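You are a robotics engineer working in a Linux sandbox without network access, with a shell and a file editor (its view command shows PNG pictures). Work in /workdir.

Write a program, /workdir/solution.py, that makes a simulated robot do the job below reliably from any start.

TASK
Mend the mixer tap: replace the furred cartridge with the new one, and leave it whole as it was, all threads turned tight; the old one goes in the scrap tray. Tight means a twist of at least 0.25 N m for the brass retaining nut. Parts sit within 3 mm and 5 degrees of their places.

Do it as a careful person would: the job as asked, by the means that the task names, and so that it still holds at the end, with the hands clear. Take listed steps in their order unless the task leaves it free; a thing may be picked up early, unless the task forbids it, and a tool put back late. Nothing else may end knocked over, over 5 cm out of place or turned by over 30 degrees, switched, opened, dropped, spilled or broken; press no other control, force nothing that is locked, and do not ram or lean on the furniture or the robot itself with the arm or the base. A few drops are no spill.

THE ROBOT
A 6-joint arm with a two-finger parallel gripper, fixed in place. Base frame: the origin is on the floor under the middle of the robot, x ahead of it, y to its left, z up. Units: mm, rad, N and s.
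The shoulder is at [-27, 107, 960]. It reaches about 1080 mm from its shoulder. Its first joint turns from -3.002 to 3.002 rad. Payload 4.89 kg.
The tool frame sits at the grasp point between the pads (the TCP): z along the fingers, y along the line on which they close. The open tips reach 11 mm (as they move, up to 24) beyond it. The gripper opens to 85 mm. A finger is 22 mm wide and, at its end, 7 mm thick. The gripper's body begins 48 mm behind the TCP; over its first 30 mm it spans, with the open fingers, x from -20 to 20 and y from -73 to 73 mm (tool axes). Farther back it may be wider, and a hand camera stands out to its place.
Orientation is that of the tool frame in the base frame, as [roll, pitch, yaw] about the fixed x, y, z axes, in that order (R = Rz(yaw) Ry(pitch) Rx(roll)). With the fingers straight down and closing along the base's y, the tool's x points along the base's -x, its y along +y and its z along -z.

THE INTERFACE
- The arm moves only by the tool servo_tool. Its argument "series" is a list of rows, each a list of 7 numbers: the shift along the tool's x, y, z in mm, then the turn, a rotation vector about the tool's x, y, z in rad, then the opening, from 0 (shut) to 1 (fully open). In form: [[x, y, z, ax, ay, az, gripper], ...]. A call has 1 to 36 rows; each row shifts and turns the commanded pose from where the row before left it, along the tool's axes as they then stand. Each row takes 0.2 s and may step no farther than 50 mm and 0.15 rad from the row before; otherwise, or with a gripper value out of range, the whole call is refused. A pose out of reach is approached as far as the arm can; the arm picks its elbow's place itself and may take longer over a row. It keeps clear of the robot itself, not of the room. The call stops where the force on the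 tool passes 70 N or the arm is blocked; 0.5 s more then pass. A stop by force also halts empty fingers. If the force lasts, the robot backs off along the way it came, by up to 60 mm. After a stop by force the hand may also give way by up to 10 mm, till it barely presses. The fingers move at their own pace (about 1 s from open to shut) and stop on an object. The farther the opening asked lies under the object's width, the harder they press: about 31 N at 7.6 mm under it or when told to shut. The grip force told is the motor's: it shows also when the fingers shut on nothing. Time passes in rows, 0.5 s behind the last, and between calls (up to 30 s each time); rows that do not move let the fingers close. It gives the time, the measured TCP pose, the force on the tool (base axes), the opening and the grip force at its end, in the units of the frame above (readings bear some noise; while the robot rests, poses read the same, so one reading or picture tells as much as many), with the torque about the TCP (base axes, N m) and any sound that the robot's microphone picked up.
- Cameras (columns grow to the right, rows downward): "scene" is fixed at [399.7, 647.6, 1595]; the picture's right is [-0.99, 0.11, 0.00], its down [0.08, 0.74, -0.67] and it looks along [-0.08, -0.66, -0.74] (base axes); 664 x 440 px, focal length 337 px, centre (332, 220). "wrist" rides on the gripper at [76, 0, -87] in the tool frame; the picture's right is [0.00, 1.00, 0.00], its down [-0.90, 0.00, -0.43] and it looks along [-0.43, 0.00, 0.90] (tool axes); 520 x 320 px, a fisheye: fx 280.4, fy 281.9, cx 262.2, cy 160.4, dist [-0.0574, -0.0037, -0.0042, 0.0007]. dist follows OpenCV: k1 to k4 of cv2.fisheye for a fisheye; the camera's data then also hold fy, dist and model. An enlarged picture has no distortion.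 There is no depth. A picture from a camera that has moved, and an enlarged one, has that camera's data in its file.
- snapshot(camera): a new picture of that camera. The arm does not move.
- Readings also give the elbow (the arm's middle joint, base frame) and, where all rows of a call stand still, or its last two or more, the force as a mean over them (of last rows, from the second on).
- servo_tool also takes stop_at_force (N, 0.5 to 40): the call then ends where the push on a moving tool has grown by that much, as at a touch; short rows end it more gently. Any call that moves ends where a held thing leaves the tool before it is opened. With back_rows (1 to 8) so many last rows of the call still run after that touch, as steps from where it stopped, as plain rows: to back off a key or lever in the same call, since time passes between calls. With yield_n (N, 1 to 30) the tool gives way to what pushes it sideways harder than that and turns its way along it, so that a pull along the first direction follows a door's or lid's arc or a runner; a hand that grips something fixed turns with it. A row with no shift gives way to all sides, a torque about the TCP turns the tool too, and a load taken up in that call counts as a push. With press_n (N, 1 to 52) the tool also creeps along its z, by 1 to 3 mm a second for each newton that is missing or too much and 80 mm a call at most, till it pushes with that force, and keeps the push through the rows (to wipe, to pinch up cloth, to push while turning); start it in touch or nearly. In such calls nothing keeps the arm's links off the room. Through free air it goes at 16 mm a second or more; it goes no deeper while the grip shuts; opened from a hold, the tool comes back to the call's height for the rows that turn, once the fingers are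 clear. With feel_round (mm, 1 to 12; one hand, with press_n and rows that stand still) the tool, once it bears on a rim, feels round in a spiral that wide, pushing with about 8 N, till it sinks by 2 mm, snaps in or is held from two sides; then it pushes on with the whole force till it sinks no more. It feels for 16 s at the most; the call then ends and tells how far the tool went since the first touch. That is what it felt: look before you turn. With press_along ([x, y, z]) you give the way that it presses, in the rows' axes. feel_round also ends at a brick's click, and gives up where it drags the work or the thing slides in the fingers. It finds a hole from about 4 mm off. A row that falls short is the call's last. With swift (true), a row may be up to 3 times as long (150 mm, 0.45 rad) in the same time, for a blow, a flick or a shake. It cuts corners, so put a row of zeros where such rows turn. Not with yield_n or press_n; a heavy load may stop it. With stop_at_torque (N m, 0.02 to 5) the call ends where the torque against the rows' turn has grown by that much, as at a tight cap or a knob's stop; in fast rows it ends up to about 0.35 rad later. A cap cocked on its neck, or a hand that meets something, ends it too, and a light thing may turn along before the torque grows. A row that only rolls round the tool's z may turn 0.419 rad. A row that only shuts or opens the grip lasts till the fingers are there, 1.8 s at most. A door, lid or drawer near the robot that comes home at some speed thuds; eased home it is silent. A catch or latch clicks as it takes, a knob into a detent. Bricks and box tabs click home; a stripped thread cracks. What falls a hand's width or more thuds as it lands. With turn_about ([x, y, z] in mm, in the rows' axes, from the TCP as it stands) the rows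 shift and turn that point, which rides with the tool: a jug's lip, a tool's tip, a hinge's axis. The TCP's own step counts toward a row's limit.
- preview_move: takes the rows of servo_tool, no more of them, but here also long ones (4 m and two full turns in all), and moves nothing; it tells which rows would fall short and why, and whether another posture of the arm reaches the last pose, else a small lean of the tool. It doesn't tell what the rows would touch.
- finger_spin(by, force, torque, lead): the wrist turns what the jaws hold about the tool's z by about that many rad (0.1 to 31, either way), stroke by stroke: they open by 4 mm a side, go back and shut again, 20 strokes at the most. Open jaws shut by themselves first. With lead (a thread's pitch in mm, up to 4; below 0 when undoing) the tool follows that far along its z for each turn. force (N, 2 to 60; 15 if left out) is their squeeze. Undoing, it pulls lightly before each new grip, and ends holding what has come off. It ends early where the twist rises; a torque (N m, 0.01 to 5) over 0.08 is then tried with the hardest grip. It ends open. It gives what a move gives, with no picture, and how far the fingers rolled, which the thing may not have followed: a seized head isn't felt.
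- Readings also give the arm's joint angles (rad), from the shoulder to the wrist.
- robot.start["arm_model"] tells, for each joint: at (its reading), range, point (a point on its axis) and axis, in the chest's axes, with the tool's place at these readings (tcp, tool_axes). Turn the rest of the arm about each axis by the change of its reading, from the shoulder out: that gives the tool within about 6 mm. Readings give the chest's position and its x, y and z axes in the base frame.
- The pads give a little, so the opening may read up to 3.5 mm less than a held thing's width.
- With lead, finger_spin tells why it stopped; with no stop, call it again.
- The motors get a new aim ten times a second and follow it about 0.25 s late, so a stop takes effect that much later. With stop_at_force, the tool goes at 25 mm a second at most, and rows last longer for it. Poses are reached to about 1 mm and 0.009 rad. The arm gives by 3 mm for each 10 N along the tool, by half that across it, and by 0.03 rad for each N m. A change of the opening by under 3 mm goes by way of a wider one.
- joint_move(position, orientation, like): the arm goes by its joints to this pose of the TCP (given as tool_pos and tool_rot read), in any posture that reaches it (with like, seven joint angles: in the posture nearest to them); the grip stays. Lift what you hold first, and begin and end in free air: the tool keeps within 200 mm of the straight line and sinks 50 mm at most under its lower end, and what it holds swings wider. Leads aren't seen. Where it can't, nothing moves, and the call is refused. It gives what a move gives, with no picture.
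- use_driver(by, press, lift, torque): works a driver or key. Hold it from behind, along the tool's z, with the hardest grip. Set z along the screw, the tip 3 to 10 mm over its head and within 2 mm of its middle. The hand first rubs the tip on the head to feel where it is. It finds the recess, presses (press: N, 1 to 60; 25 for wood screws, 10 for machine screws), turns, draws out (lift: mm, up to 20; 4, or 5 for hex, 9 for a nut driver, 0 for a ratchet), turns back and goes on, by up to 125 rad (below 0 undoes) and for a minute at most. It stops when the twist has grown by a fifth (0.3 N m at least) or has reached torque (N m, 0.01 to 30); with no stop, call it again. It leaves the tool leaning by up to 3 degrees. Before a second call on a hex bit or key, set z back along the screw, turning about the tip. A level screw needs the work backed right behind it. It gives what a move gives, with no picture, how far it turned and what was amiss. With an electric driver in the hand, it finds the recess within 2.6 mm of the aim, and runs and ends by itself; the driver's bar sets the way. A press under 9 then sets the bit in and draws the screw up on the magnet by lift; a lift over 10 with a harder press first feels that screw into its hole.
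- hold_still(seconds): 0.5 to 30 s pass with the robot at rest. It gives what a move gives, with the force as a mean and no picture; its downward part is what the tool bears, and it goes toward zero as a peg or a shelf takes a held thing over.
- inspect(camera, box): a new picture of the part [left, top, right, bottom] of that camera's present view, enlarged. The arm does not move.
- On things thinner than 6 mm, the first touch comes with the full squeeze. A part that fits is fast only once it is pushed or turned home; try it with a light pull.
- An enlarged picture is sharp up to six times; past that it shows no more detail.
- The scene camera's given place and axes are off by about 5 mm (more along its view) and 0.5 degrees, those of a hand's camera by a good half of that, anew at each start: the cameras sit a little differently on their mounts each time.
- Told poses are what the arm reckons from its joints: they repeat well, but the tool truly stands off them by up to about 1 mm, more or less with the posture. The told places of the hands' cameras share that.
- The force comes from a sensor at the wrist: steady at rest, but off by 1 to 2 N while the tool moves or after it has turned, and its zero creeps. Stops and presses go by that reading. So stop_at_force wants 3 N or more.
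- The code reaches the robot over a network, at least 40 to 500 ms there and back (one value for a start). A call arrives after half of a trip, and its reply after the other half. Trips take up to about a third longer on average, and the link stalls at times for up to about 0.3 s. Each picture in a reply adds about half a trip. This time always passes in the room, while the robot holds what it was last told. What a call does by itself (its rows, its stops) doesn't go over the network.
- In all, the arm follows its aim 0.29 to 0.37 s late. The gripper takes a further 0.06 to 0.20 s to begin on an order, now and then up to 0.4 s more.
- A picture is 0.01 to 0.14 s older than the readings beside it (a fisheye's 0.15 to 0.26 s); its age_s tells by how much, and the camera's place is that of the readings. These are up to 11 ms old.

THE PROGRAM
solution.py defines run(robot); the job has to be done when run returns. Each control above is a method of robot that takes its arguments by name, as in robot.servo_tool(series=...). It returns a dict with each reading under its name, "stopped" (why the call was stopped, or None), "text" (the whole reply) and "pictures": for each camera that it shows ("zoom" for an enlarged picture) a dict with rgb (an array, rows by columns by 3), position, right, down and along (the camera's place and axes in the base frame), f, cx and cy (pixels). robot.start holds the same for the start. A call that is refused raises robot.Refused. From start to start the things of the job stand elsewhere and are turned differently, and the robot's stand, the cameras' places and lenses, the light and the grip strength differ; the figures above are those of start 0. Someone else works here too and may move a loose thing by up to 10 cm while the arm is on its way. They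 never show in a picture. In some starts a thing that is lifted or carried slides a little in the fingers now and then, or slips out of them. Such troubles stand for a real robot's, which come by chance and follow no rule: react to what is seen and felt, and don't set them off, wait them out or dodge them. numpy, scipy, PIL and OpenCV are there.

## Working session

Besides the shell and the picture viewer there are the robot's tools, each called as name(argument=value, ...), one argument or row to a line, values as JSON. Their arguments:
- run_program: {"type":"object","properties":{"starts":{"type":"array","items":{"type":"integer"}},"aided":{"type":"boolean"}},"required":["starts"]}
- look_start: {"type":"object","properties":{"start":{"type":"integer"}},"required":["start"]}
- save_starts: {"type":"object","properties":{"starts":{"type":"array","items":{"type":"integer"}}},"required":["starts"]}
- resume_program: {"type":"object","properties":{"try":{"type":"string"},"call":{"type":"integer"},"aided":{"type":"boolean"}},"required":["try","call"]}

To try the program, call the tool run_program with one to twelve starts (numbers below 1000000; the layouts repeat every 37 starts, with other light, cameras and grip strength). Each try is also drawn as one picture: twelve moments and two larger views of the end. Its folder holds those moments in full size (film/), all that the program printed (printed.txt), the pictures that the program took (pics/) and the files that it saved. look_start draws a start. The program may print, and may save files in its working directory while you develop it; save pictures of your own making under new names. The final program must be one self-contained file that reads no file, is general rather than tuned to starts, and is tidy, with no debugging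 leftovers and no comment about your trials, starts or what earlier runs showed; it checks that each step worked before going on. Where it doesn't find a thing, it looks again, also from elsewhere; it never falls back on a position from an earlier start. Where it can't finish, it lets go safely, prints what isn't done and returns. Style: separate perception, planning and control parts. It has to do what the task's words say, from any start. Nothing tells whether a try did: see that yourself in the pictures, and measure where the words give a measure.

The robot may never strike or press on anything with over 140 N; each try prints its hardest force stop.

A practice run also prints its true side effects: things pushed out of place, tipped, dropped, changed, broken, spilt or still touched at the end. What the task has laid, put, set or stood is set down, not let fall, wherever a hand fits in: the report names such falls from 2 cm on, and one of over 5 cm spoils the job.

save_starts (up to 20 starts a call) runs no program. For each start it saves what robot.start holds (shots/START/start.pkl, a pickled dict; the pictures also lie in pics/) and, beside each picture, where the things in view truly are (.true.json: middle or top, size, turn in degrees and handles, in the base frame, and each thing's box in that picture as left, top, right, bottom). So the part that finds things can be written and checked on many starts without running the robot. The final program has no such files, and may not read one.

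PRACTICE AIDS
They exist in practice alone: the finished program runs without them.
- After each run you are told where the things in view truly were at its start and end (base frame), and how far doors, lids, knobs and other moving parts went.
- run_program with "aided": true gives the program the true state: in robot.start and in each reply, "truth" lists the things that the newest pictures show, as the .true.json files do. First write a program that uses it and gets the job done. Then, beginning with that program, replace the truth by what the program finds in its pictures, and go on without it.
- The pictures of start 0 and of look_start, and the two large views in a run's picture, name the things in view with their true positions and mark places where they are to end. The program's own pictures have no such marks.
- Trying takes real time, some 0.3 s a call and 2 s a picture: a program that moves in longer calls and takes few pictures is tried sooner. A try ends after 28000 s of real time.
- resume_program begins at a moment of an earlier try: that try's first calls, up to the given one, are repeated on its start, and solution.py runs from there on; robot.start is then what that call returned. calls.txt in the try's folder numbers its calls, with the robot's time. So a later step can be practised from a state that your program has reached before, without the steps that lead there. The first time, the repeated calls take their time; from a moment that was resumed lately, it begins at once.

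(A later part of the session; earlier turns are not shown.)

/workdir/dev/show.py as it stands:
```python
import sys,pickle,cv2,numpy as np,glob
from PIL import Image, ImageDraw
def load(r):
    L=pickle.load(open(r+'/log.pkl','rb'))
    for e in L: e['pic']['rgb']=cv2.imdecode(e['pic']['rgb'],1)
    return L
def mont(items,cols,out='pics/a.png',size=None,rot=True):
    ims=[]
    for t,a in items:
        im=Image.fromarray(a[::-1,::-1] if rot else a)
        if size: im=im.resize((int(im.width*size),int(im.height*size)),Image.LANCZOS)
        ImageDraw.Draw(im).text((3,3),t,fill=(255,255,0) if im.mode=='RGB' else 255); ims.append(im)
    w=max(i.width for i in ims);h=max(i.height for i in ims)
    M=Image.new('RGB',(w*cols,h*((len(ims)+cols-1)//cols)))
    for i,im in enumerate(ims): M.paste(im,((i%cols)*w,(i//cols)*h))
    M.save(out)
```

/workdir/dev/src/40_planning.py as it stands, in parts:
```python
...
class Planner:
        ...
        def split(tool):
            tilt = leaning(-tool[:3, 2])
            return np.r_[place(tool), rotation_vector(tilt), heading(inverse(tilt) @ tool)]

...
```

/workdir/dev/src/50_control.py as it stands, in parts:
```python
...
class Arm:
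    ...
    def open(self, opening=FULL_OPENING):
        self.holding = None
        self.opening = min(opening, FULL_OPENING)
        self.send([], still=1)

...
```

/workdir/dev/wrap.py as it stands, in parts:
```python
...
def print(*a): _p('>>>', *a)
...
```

run_program(
  starts=[1123,2271,3604,4826,5604,6567,7530,8234,9641,11159,12344,13751],
)

```text
start 1123: the program ran to its end; ended at 838 s after 435 calls; force stops 0; side effects: none; picture: runs/031_start1123/film.png
truly, at the start (base frame, mm): new cartridge middle [824.0, 294.0, 758.0], turned 73.0 degrees; chrome dome cover middle [680.0, 325.0, 888.0], turned -90.0 degrees; tap lever middle [654.0, 325.0, 923.0], turned -90.0 degrees; scrap tray top [705.0, 181.0, 753.0], turned -101.0 degrees
truly, at the end (base frame, mm): chrome dome cover middle [678.0, 325.0, 888.0], turned -93.0 degrees; tap lever middle [652.0, 324.0, 923.0], turned -88.0 degrees; furred cartridge middle [704.0, 181.0, 793.0], turned -89.0 degrees; scrap tray top [705.0, 181.0, 753.0], turned -101.0 degrees; scrap tray middle [705.0, 181.0, 764.0], turned -101.0 degrees; mixer tap body middle [654.0, 325.0, 812.0], turned -89.0 degrees; tap repair work board middle [655.0, 325.0, 744.0], turned -90.0 degrees; mixer tap leaflet middle [939.0, 422.0, 873.0], turned -82.0 degrees
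Done: find the tap.
Done: measure the workplace.
Setback (stand the new cartridge ready): the part has slipped from the fingers.
Setback (stand the new cartridge ready): the part has slipped from the fingers.
Done: stand the new cartridge ready.
Done: take off the lever.
Done: take off the limiter ring.
Done: take off the dome.
Done: take off the retaining nut.
Done: put the furred cartridge in the scrap tray.
Done: fit the new cartridge.
The nut was tightened to 0.47 N m.
Done: fit the retaining nut.
Done: fit the dome.
Done: fit the limiter ring.
Done: fit the lever.
Done: see that the furred cartridge is still in the tray.

start 2271: the program ran to its end; ended at 783 s after 348 calls; force stops 0; side effects: none; picture: runs/031_start2271/film.png
truly, at the start (base frame, mm): new cartridge middle [600.0, -358.0, 789.0], turned 55.0 degrees; chrome dome cover middle [781.0, -321.0, 888.0], turned -135.0 degrees; tap lever middle [763.0, -303.0, 923.0], turned -135.0 degrees; scrap tray top [654.0, -470.0, 753.0], turned -135.0 degrees
truly, at the end (base frame, mm): chrome dome cover middle [783.0, -323.0, 888.0], turned -136.0 degrees; tap lever middle [765.0, -305.0, 923.0], turned -135.0 degrees; furred cartridge middle [656.0, -472.0, 793.0], turned -134.0 degrees; scrap tray top [655.0, -471.0, 753.0], turned -135.0 degrees; scrap tray middle [655.0, -471.0, 764.0], turned -135.0 degrees; mixer tap body middle [766.0, -306.0, 812.0], turned -135.0 degrees; mixer tap leaflet middle [913.0, -503.0, 873.0], turned -137.0 degrees; tap repair work board middle [765.0, -304.0, 744.0], turned -135.0 degrees
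Done: find the tap.
Done: measure the workplace.
Done: stand the new cartridge ready.
Done: take off the lever.
Done: take off the limiter ring.
Done: take off the dome.
Done: take off the retaining nut.
Done: put the furred cartridge in the scrap tray.
Done: fit the new cartridge.
Setback (fit the retaining nut): the part has slipped from the fingers.
The nut was tightened to 0.43 N m.
Done: fit the retaining nut.
Done: fit the dome.
Done: fit the limiter ring.
Done: fit the lever.
Done: see that the furred cartridge is still in the tray.

start 3604: the program ran to its end; ended at 737 s after 342 calls; force stops 0; side effects: none; picture: runs/031_start3604/film.png
truly, at the start (base frame, mm): new cartridge middle [684.0, -324.0, 789.0], turned 132.0 degrees; chrome dome cover middle [852.0, -321.0, 888.0], turned -135.0 degrees; tap lever middle [834.0, -303.0, 923.0], turned -135.0 degrees; scrap tray top [769.0, -435.0, 753.0], turned -20.0 degrees
truly, at the end (base frame, mm): chrome dome cover middle [854.0, -322.0, 888.0], turned -135.0 degrees; tap lever middle [836.0, -304.0, 923.0], turned -135.0 degrees; furred cartridge middle [769.0, -435.0, 793.0], turned -135.0 degrees; scrap tray top [769.0, -435.0, 753.0], turned -20.0 degrees; scrap tray middle [769.0, -435.0, 764.0], turned -20.0 degrees; mixer tap body middle [837.0, -306.0, 812.0], turned -135.0 degrees; tap repair work board middle [835.0, -304.0, 744.0], turned -135.0 degrees; mixer tap leaflet middle [1095.0, -507.0, 873.0], turned -129.0 degrees
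Done: find the tap.
Done: measure the workplace.
Done: stand the new cartridge ready.
Done: take off the lever.
Done: take off the limiter ring.
Done: take off the dome.
Done: take off the retaining nut.
Done: put the furred cartridge in the scrap tray.
Done: fit the new cartridge.
The nut was tightened to 0.50 N m.
Done: fit the retaining nut.
Done: fit the dome.
Done: fit the limiter ring.
Done: fit the lever.
Done: see that the furred cartridge is still in the tray.

start 4826: the program ran to its end; ended at 706 s after 371 calls; force stops 0; side effects: none; picture: runs/031_start4826/film.png
truly, at the start (base frame, mm): new cartridge middle [651.0, 213.0, 757.0], turned 95.0 degrees; chrome dome cover middle [830.0, 375.0, 888.0], turned -90.0 degrees; tap lever middle [804.0, 375.0, 923.0], turned -90.0 degrees; scrap tray top [845.0, 180.0, 753.0], turned -90.0 degrees
truly, at the end (base frame, mm): chrome dome cover middle [830.0, 375.0, 888.0], turned -89.0 degrees; tap lever middle [804.0, 376.0, 923.0], turned -91.0 degrees; furred cartridge middle [846.0, 180.0, 793.0], turned -89.0 degrees; scrap tray top [845.0, 180.0, 753.0], turned -90.0 degrees; scrap tray middle [845.0, 180.0, 764.0], turned -90.0 degrees; mixer tap body middle [806.0, 375.0, 812.0], turned -90.0 degrees; tap repair work board middle [805.0, 375.0, 744.0], turned -90.0 degrees; mixer tap leaflet middle [1124.0, 390.0, 873.0], turned -99.0 degrees
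Done: find the tap.
Done: measure the workplace.
Done: stand the new cartridge ready.
Done: take off the lever.
Done: take off the limiter ring.
Done: take off the dome.
Done: take off the retaining nut.
Done: put the furred cartridge in the scrap tray.
Done: fit the new cartridge.
Setback (fit the retaining nut): the fingers met something on their way to a part.
The nut was tightened to 0.44 N m.
Done: fit the retaining nut.
Done: fit the dome.
Done: fit the limiter ring.
Done: fit the lever.
Done: see that the furred cartridge is still in the tray.

start 5604: the program ran to its end; ended at 778 s after 362 calls; force stops 0; side effects: none; picture: runs/031_start5604/film.png
truly, at the start (base frame, mm): new cartridge middle [707.0, -325.0, 789.0], turned -62.0 degrees; chrome dome cover middle [781.0, -251.0, 888.0], turned -135.0 degrees; tap lever middle [763.0, -233.0, 923.0], turned -135.0 degrees; scrap tray top [654.0, -399.0, 753.0], turned -135.0 degrees
truly, at the end (base frame, mm): chrome dome cover middle [782.0, -251.0, 888.0], turned -135.0 degrees; tap lever middle [764.0, -232.0, 923.0], turned -135.0 degrees; furred cartridge middle [654.0, -399.0, 793.0], turned -135.0 degrees; scrap tray top [655.0, -399.0, 753.0], turned -135.0 degrees; scrap tray middle [655.0, -399.0, 764.0], turned -135.0 degrees; mixer tap body middle [765.0, -234.0, 812.0], turned -135.0 degrees; mixer tap leaflet middle [928.0, -429.0, 873.0], turned -127.0 degrees; tap repair work board middle [764.0, -233.0, 744.0], turned -135.0 degrees
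Done: find the tap.
Done: measure the workplace.
Done: stand the new cartridge ready.
Done: take off the lever.
Done: take off the limiter ring.
Done: take off the dome.
Done: take off the retaining nut.
Done: put the furred cartridge in the scrap tray.
Done: fit the new cartridge.
The nut was tightened to 0.49 N m.
Done: fit the retaining nut.
Done: fit the dome.
Done: fit the limiter ring.
Done: fit the lever.
Done: see that the furred cartridge is still in the tray.

start 6567: the program ran to its end; ended at 777 s after 371 calls; force stops 0; side effects: none; picture: runs/031_start6567/film.png
truly, at the start (base frame, mm): new cartridge middle [579.0, -246.0, 757.0], turned 47.0 degrees; chrome dome cover middle [781.0, -322.0, 888.0], turned -135.0 degrees; tap lever middle [763.0, -304.0, 923.0], turned -135.0 degrees; scrap tray top [654.0, -470.0, 753.0], turned -135.0 degrees
truly, at the end (base frame, mm): chrome dome cover middle [782.0, -322.0, 888.0], turned -139.0 degrees; tap lever middle [764.0, -304.0, 923.0], turned -135.0 degrees; furred cartridge middle [654.0, -470.0, 793.0], turned -129.0 degrees; scrap tray top [654.0, -470.0, 753.0], turned -135.0 degrees; scrap tray middle [654.0, -470.0, 764.0], turned -135.0 degrees; mixer tap body middle [765.0, -305.0, 812.0], turned -135.0 degrees; tap repair work board middle [764.0, -304.0, 744.0], turned -135.0 degrees; mixer tap leaflet middle [966.0, -541.0, 873.0], turned -141.0 degrees
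Done: find the tap.
Done: measure the workplace.
Done: stand the new cartridge ready.
Done: take off the lever.
Done: take off the limiter ring.
Done: take off the dome.
Done: take off the retaining nut.
Done: put the furred cartridge in the scrap tray.
Done: fit the new cartridge.
Setback (fit the retaining nut): the part has slipped from the fingers.
The nut was tightened to 0.41 N m.
Done: fit the retaining nut.
Done: fit the dome.
Done: fit the limiter ring.
Done: fit the lever.
Done: see that the furred cartridge is still in the tray.

start 7530: the program ran to its end; ended at 674 s after 324 calls; force stops 0; side effects: none; picture: runs/031_start7530/film.png
truly, at the start (base frame, mm): new cartridge middle [625.0, -343.0, 780.0], turned -14.0 degrees; chrome dome cover middle [852.0, -321.0, 888.0], turned -135.0 degrees; tap lever middle [834.0, -303.0, 923.0], turned -135.0 degrees; scrap tray top [725.0, -470.0, 753.0], turned -135.0 degrees
truly, at the end (base frame, mm): chrome dome cover middle [855.0, -323.0, 888.0], turned -134.0 degrees; tap lever middle [836.0, -305.0, 923.0], turned -134.0 degrees; furred cartridge middle [727.0, -472.0, 793.0], turned -135.0 degrees; scrap tray top [726.0, -470.0, 753.0], turned -135.0 degrees; scrap tray middle [726.0, -470.0, 764.0], turned -135.0 degrees; mixer tap body middle [838.0, -306.0, 812.0], turned -135.0 degrees; mixer tap leaflet middle [935.0, -600.0, 873.0], turned -124.0 degrees; tap repair work board middle [836.0, -304.0, 744.0], turned -135.0 degrees
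Done: find the tap.
Done: measure the workplace.
Done: stand the new cartridge ready.
Done: take off the lever.
Done: take off the limiter ring.
Done: take off the dome.
Done: take off the retaining nut.
Done: put the furred cartridge in the scrap tray.
Done: fit the new cartridge.
The nut was tightened to 0.42 N m.
Done: fit the retaining nut.
Done: fit the dome.
Done: fit the limiter ring.
Done: fit the lever.
Done: see that the furred cartridge is still in the tray.

start 8234: the program ran to its end; ended at 746 s after 331 calls; force stops 0; side effects: none; picture: runs/031_start8234/film.png
truly, at the start (base frame, mm): new cartridge middle [519.0, -261.0, 780.0], turned -13.0 degrees; chrome dome cover middle [781.0, -251.0, 888.0], turned -135.0 degrees; tap lever middle [763.0, -233.0, 923.0], turned -135.0 degrees; scrap tray top [654.0, -399.0, 753.0], turned -135.0 degrees
truly, at the end (base frame, mm): chrome dome cover middle [781.0, -251.0, 888.0], turned -136.0 degrees; tap lever middle [763.0, -233.0, 923.0], turned -135.0 degrees; furred cartridge middle [653.0, -399.0, 793.0], turned -134.0 degrees; scrap tray top [654.0, -399.0, 753.0], turned -135.0 degrees; scrap tray middle [654.0, -399.0, 764.0], turned -135.0 degrees; mixer tap body middle [764.0, -235.0, 812.0], turned -135.0 degrees; tap repair work board middle [764.0, -233.0, 744.0], turned -135.0 degrees; mixer tap leaflet middle [1021.0, -354.0, 873.0], turned -126.0 degrees
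Done: find the tap.
Done: measure the workplace.
Done: stand the new cartridge ready.
Done: take off the lever.
Done: take off the limiter ring.
Done: take off the dome.
Done: take off the retaining nut.
Done: put the furred cartridge in the scrap tray.
Done: fit the new cartridge.
The nut was tightened to 0.58 N m.
Done: fit the retaining nut.
Done: fit the dome.
Done: fit the limiter ring.
Done: fit the lever.
Done: see that the furred cartridge is still in the tray.

start 9641: the program ran to its end; ended at 787 s after 369 calls; force stops 0; side effects: none; picture: runs/031_start9641/film.png
truly, at the start (base frame, mm): new cartridge middle [639.0, 91.0, 780.0], turned -145.0 degrees; chrome dome cover middle [830.0, 175.0, 888.0], turned -90.0 degrees; tap lever middle [804.0, 175.0, 923.0], turned -90.0 degrees; scrap tray top [732.0, -30.0, 753.0], turned 86.0 degrees
truly, at the end (base frame, mm): chrome dome cover middle [830.0, 175.0, 888.0], turned -90.0 degrees; tap lever middle [805.0, 174.0, 923.0], turned -89.0 degrees; furred cartridge middle [732.0, -30.0, 793.0], turned -91.0 degrees; scrap tray top [732.0, -30.0, 753.0], turned 86.0 degrees; scrap tray middle [732.0, -30.0, 764.0], turned 86.0 degrees; mixer tap body middle [807.0, 175.0, 812.0], turned -90.0 degrees; tap repair work board middle [805.0, 175.0, 744.0], turned -90.0 degrees; mixer tap leaflet middle [1063.0, 81.0, 873.0], turned -95.0 degrees
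Done: find the tap.
Done: measure the workplace.
Done: stand the new cartridge ready.
Done: take off the lever.
Done: take off the limiter ring.
Done: take off the dome.
Done: take off the retaining nut.
Done: put the furred cartridge in the scrap tray.
Done: fit the new cartridge.
The nut was tightened to 0.39 N m.
Done: fit the retaining nut.
Done: fit the dome.
Done: fit the limiter ring.
Setback (fit the lever): the part has slipped from the fingers.
Done: fit the lever.
Done: see that the furred cartridge is still in the tray.

start 11159: the program ran to its end; ended at 736 s after 360 calls; force stops 0; side effects: none; picture: runs/031_start11159/film.png
truly, at the start (base frame, mm): new cartridge middle [603.0, -435.0, 789.0], turned -115.0 degrees; chrome dome cover middle [782.0, -392.0, 888.0], turned -135.0 degrees; tap lever middle [763.0, -374.0, 923.0], turned -135.0 degrees; scrap tray top [693.0, -507.0, 753.0], turned -46.0 degrees
truly, at the end (base frame, mm): chrome dome cover middle [782.0, -391.0, 888.0], turned -141.0 degrees; tap lever middle [763.0, -373.0, 923.0], turned -135.0 degrees; furred cartridge middle [693.0, -507.0, 793.0], turned -135.0 degrees; scrap tray top [693.0, -507.0, 753.0], turned -46.0 degrees; scrap tray middle [693.0, -507.0, 764.0], turned -46.0 degrees; mixer tap body middle [765.0, -374.0, 812.0], turned -135.0 degrees; tap repair work board middle [764.0, -374.0, 744.0], turned -135.0 degrees; mixer tap leaflet middle [948.0, -548.0, 873.0], turned -128.0 degrees
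Done: find the tap.
Done: measure the workplace.
Done: stand the new cartridge ready.
Done: take off the lever.
Done: take off the limiter ring.
Done: take off the dome.
Done: take off the retaining nut.
Done: put the furred cartridge in the scrap tray.
Done: fit the new cartridge.
Setback (fit the retaining nut): the fingers closed to 27 mm on a part of 42 mm.
The nut was tightened to 0.61 N m.
Done: fit the retaining nut.
Done: fit the dome.
Done: fit the limiter ring.
Done: fit the lever.
Done: see that the furred cartridge is still in the tray.

start 12344: the program ran to its end; ended at 780 s after 344 calls; force stops 0; side effects: none; picture: runs/031_start12344/film.png
truly, at the start (base frame, mm): new cartridge middle [526.0, -271.0, 780.0], turned 165.0 degrees; chrome dome cover middle [640.0, -392.0, 888.0], turned -135.0 degrees; tap lever middle [622.0, -374.0, 923.0], turned -135.0 degrees; scrap tray top [430.0, -485.0, 753.0], turned 141.0 degrees
truly, at the end (base frame, mm): chrome dome cover middle [641.0, -393.0, 888.0], turned -134.0 degrees; tap lever middle [623.0, -375.0, 923.0], turned -135.0 degrees; furred cartridge middle [432.0, -486.0, 793.0], turned -136.0 degrees; scrap tray top [431.0, -485.0, 753.0], turned 141.0 degrees; scrap tray middle [431.0, -485.0, 764.0], turned 141.0 degrees; mixer tap body middle [624.0, -376.0, 812.0], turned -135.0 degrees; tap repair work board middle [623.0, -375.0, 744.0], turned -135.0 degrees; mixer tap leaflet middle [738.0, -674.0, 873.0], turned -154.0 degrees
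Done: find the tap.
Done: measure the workplace.
Done: stand the new cartridge ready.
Done: take off the lever.
Done: take off the limiter ring.
Done: take off the dome.
Done: take off the retaining nut.
Done: put the furred cartridge in the scrap tray.
Done: fit the new cartridge.
The nut was tightened to 0.48 N m.
Done: fit the retaining nut.
Done: fit the dome.
Done: fit the limiter ring.
Done: fit the lever.
Done: see that the furred cartridge is still in the tray.

start 13751: the program ran to its end; ended at 676 s after 351 calls; force stops 0; side effects: none; picture: runs/031_start13751/film.png
truly, at the start (base frame, mm): new cartridge middle [525.0, -357.0, 780.0], turned -36.0 degrees; chrome dome cover middle [746.0, -357.0, 888.0], turned -135.0 degrees; tap lever middle [728.0, -339.0, 923.0], turned -135.0 degrees; scrap tray top [619.0, -505.0, 753.0], turned -135.0 degrees
truly, at the end (base frame, mm): chrome dome cover middle [749.0, -361.0, 888.0], turned -135.0 degrees; tap lever middle [731.0, -343.0, 923.0], turned -134.0 degrees; furred cartridge middle [620.0, -508.0, 793.0], turned -135.0 degrees; scrap tray top [620.0, -507.0, 753.0], turned -135.0 degrees; scrap tray middle [620.0, -507.0, 764.0], turned -135.0 degrees; mixer tap body middle [733.0, -344.0, 812.0], turned -135.0 degrees; tap repair work board middle [729.0, -340.0, 744.0], turned -135.0 degrees; mixer tap leaflet middle [896.0, -562.0, 873.0], turned -124.0 degrees
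Done: find the tap.
Done: measure the workplace.
Done: stand the new cartridge ready.
Done: take off the lever.
Done: take off the limiter ring.
Done: take off the dome.
Done: take off the retaining nut.
Done: put the furred cartridge in the scrap tray.
Done: fit the new cartridge.
The nut was tightened to 0.53 N m.
Done: fit the retaining nut.
Done: fit the dome.
Done: fit the limiter ring.
Done: fit the lever.
Done: see that the furred cartridge is still in the tray.
```

```bash
cd /workdir/runs; ls 031_start13751 031_start13751/pics | head -30; ls 031_start13751/pics | wc -l; head -c 600 031_start13751/calls.txt; ls 031_start13751/pics/*.json | tail -1 | xargs cat; cat ../dev/mont.py; sed -n 1,60p ../dev/core.py
```

```text
031_start13751:
calls.txt
film
film.png
pics
printed.txt
solution.py

031_start13751/pics:
000_scene.json
000_scene.png
000_wrist.json
000_wrist.png
003_wrist.json
003_wrist.png
004_zoom.json
004_zoom.png
007_wrist.json
007_wrist.png
009_wrist.json
009_wrist.png
012_wrist.json
012_wrist.png
014_zoom.json
014_zoom.png
017_zoom.json
017_zoom.png
019_zoom.json
019_zoom.png
022_zoom.json
92
1 5.1 s servo_tool
2 5.2 s snapshot
3 7.9 s inspect
4 11.6 s servo_tool
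5 11.7 s snapshot
6 13.7 s servo_tool
7 13.8 s snapshot
8 16.8 s servo_tool
9 16.9 s snapshot
10 21.7 s servo_tool
11 21.8 s inspect
12 23.4 s servo_tool
13 23.6 s inspect
14 25.4 s servo_tool
15 25.6 s inspect
16 29.4 s servo_tool
17 29.5 s inspect
18 33.5 s servo_tool
19 33.6 s inspect
20 37.5 s servo_tool
21 37.6 s inspect
22 42.2 s servo_tool
23 43.8 s servo_tool
24 45.7 s servo_tool
25 51.0 s servo_tool
26 52.3 s servo_tool
27 56.3 s servo_tool
28 59.3 s servo_tool
29 60.6 s servo_tool
30 60.8 s inspect
31 64.4 s serv{"position": [566.2, -452.6, 1018.9], "right": [0.7189, 0.6951, -0.001], "down": [0.6273, -0.6482, 0.4317], "along": [0.2994, -0.3109, -0.902], "f": 649.0, "cx": 260.5, "cy": 355.2, "age_s": 0.212}import sys
from PIL import Image, ImageDraw
out=sys.argv[1]; cols=int(sys.argv[2]); fs=sys.argv[3:]
rot=0; sc=1
while fs[0].startswith('-'):
    o=fs.pop(0)
    if o=='-r': rot=180
    elif o.startswith('-s'): sc=float(o[2:])
ims=[Image.open(f).convert('RGB').rotate(rot) for f in fs]
ims=[i.resize((int(i.width*sc),int(i.height*sc)),Image.LANCZOS) for i in ims]
w=max(i.width for i in ims);h=max(i.height for i in ims)
M=Image.new('RGB',(w*cols,h*((len(ims)+cols-1)//cols)))
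for i,(im,f) in enumerate(zip(ims,fs)):
    ImageDraw.Draw(im).text((3,3),f.replace('runs/','').replace('/pics','')[-32:],fill=(255,255,0))
    M.paste(im,((i%cols)*w,(i//cols)*h))
M.save(out)
import sys,glob,pickle,os
sys.path.insert(0,'/workdir/dev')
for _f in sorted(glob.glob('/workdir/dev/src/*.py')): exec(compile(open(_f).read(),_f,'exec'))
from show import load,mont
np.set_printoptions(precision=2,suppress=True,linewidth=190)
NM=dict(lever='tap lever',ring='heat limiter ring',dome='chrome dome cover',nut='brass retaining nut',old='furred cartridge',new='new cartridge')
def draw(view,items,img=None,crop=None):
    img=view.rgb.copy() if img is None else img
    allp=[]
    for mesh,pose,*sc in items:
        o=Outline(view,mesh,pose,sc[0] if sc else (),spacing=2.0); w=o.nearest_edges(pose,0.6)[1]
        for p,q in zip(o.pixels(pose),w):
            cv2.circle(img,tuple(np.round(p*16).astype(int)),14,(0,255,0) if q>.4 else (255,0,255),-1,cv2.LINE_AA,4); allp.append(p)
    if crop and allp:
        allp=np.array(allp); c=(allp.min(0)+allp.max(0))/2; h=(allp.max(0)-allp.min(0)).max()/2+14; k=crop/2/h
        img=cv2.warpAffine(img,np.array([[k,0,crop/2-k*c[0]],[0,k,crop/2-k*c[1]]]),(crop,crop),flags=cv2.INTER_CUBIC)
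    return img
def toolpose(e):
    T=np.eye(4); T[:3,:3]=e['R']; T[:3,3]=e['p']; return T
def tr(e,n):
    for t in e['truth']:
        if t['name']==NM.get(n,n) and 'centre' in t: return t

PARTS={p.name:p for p in (LEVER,RING,DOME,NUT,OLD,NEW)}
TRUE={'lever':'tap lever','limiter ring':'heat limiter ring','dome':'chrome dome cover','retaining nut':'brass retaining nut','furred cartridge':'furred cartridge','new cartridge':'new cartridge'}
@functools.lru_cache(2)
def runlog(run): return pickle.load(open(f'/workdir/runs/{run}/log.pkl','rb'))
def logview(run,i,cam=None):
    L=runlog(run); e=L[i]; st=e['state']; ps=e['reply']['pictures']
    p=dict(ps[cam or ('zoom' if 'zoom' in ps else 'wrist')]); p['rgb']=cv2.imdecode(p['rgb'],1)
    if st is None: return View(p)
    hand=Mesh(*[block(*s) for s in hand_boxes(st['width']+1)])
    return View(p,st['mount'],[(hand,st['pose'])],st.get('cast',0.0))
def logworld(run,i):
    st=runlog(run)[i]['state']; w=World()
    w.board,w.tap,w.tray,w.leaflet=st['board'],st['tap'],st['tray'],st['leaflet']
    w.fitted={PARTS[k]:v for k,v in st['fitted'].items()}; w.loose={PARTS[k]:v for k,v in st['loose'].items()}
    w.held=PARTS.get(st['held']); w.in_hand=st['in_hand']; return w
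def logplanner(run,i):
    s=runlog(run)[0]['reply']; return Planner(logworld(run,i),np.add(s['chest position'],s['arm_model']['point'][0]))
```

```bash
cd /workdir/dev; cat > fin.py <<'E'
# fin.py RUN start:x:y:yaw[:extra] ...  the last checks at the tap
import sys,glob,json,numpy as np,cv2
rows=[]; S=160
for a in sys.argv[2:]:
    s,x,y,*ex=a.split(':'); ex=int(ex[0]) if ex else 0; c=np.array([float(x),float(y)])
    L=[]
    for f in sorted(glob.glob(f'/workdir/runs/{sys.argv[1]}_start{s}/pics/*_zoom.json')):
        j=json.load(open(f)); p=np.array(j['position']); al=np.array(j['along'])
        hit=p[:2]+al[:2]/np.linalg.norm(al[:2])*76
        if np.linalg.norm(hit-c)<9 and abs(p[2]-1071)<4 : L.append((f,j))
    ims=[]
    for k in (-6-ex,-4-ex,-2,-1):
        f,j=L[k]; im=cv2.imread(f[:-4]+'png'); d=np.r_[c,900]-j['position']; z=d@j['along']
        u,v=j['cx']+j['f']*(d@j['right'])/z,j['cy']+j['f']*(d@j['down'])/z; k_=S/(2*38*j['f']/z)
        o=cv2.warpAffine(cv2.GaussianBlur(im,(0,0),0.6),np.array([[k_,0,S/2-k_*u],[0,k_,S/2-k_*v]]),(S,S))
        cv2.putText(o,f"{s}:{f.split('/')[-1][:3]}",(2,11),0,0.38,(0,255,255),1); ims.append(o)
    rows.append(np.hstack(ims))
cv2.imwrite('o.png',np.vstack([np.hstack(rows[i:i+2]) for i in range(0,len(rows),2)]))
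E
python fin.py 031 1123:678:325 2271:783:-323 3604:854:-322 4826:830:375 5604:782:-251 6567:782:-322 7530:855:-323 8234:781:-251 9641:830:175:1 11159:782:-391 12344:641:-393 13751:749:-361
```

```text
(no output)
```

View /workdir/dev/o.png

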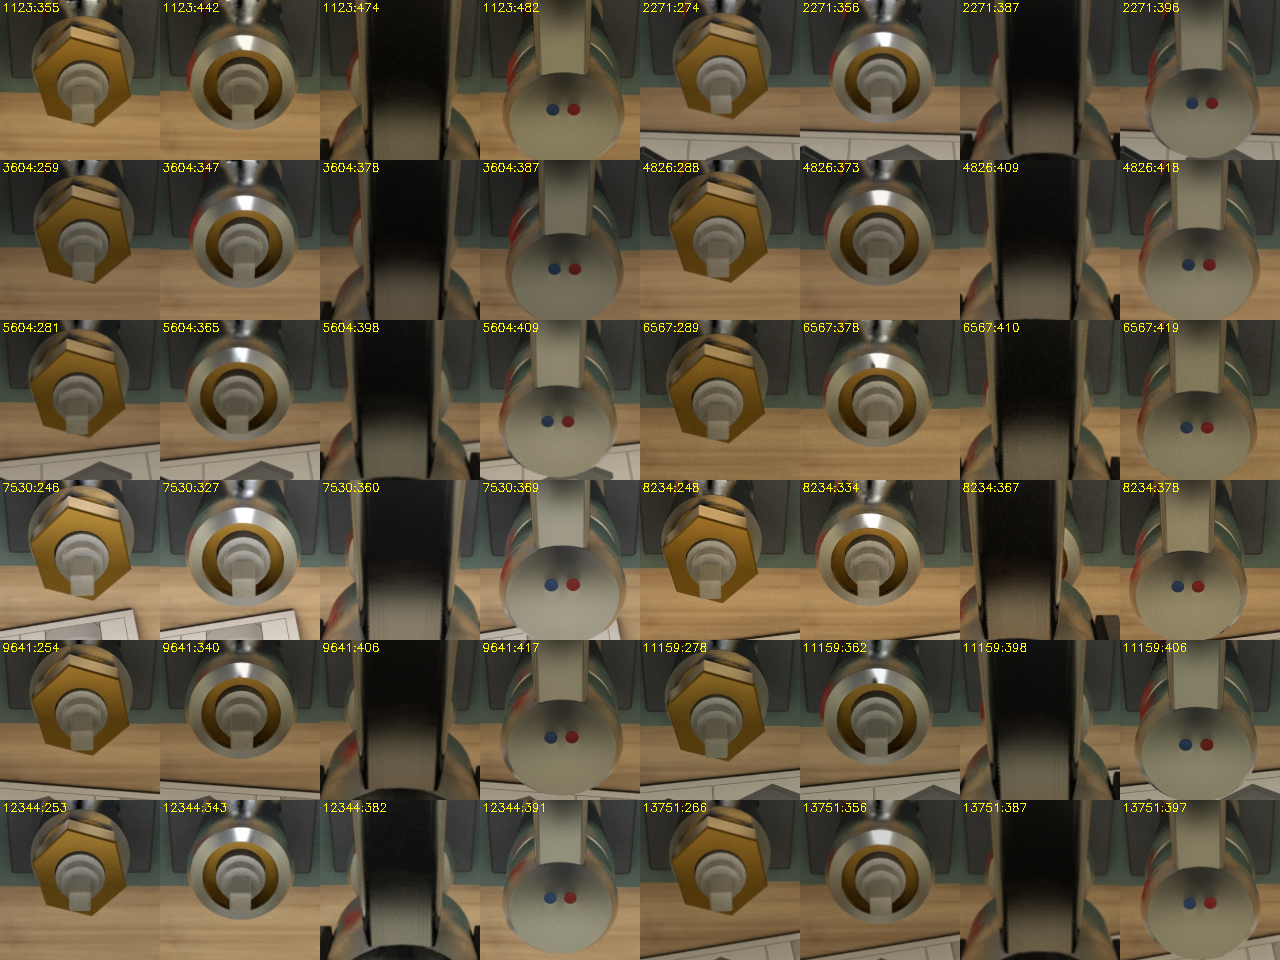

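```bash
cd /workdir/dev; sed -i 's/for k in (-6-ex,-4-ex,-2,-1)/for k in (-7-ex,-5-ex,-3,-1)/' fin.py; python fin.py 031 1123:678:325 2271:783:-323 3604:854:-322 4826:830:375 5604:782:-251 6567:782:-322 7530:855:-323 8234:781:-251 9641:830:175:1 11159:782:-391 12344:641:-393 13751:749:-361
python - <<'E'
import glob,json,numpy as np
for s,c in ((13751,(747,-359)),(7530,(853,-322)),(2271,(782,-322))):
    out=[]
    for f in sorted(glob.glob(f'/workdir/runs/031_start{s}/pics/*_zoom.json')):
        j=json.load(open(f)); p=np.array(j['position']); al=np.array(j['along'])
        hit=p[:2]+al[:2]/np.linalg.norm(al[:2])*76
        if np.linalg.norm(hit-c)<9 and abs(p[2]-1071)<4: out.append(f"{f.split('/')[-1][:3]}:{hit[0]:.1f},{hit[1]:.1f}")
    print(s,' '.join(out))
E
```

```text
13751 046:745.2,-356.3 068:746.6,-358.9 089:746.2,-359.2 110:747.2,-358.9 184:745.7,-359.3 233:748.5,-361.2 266:748.0,-360.8 333:747.8,-361.1 356:749.9,-362.8 376:750.4,-362.5 387:750.6,-363.5 397:750.2,-362.7
7530 046:853.2,-321.6 067:853.0,-322.6 088:853.3,-321.3 108:853.4,-322.1 180:854.6,-323.0 225:853.8,-323.0 246:854.9,-323.5 307:853.9,-322.6 327:855.7,-323.1 349:856.7,-324.4 360:856.2,-324.6 369:856.2,-324.0
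2271 022:785.9,-322.4 025:782.1,-320.6 028:782.5,-321.8 047:782.2,-321.1 069:782.4,-320.8 091:782.5,-320.9 113:783.5,-321.4 186:782.6,-320.4 230:783.1,-321.0 250:783.4,-321.4 274:784.7,-322.8 334:783.0,-322.1 356:783.2,-322.8 376:783.9,-323.0 387:784.0,-323.0 396:783.3,-322.2
```

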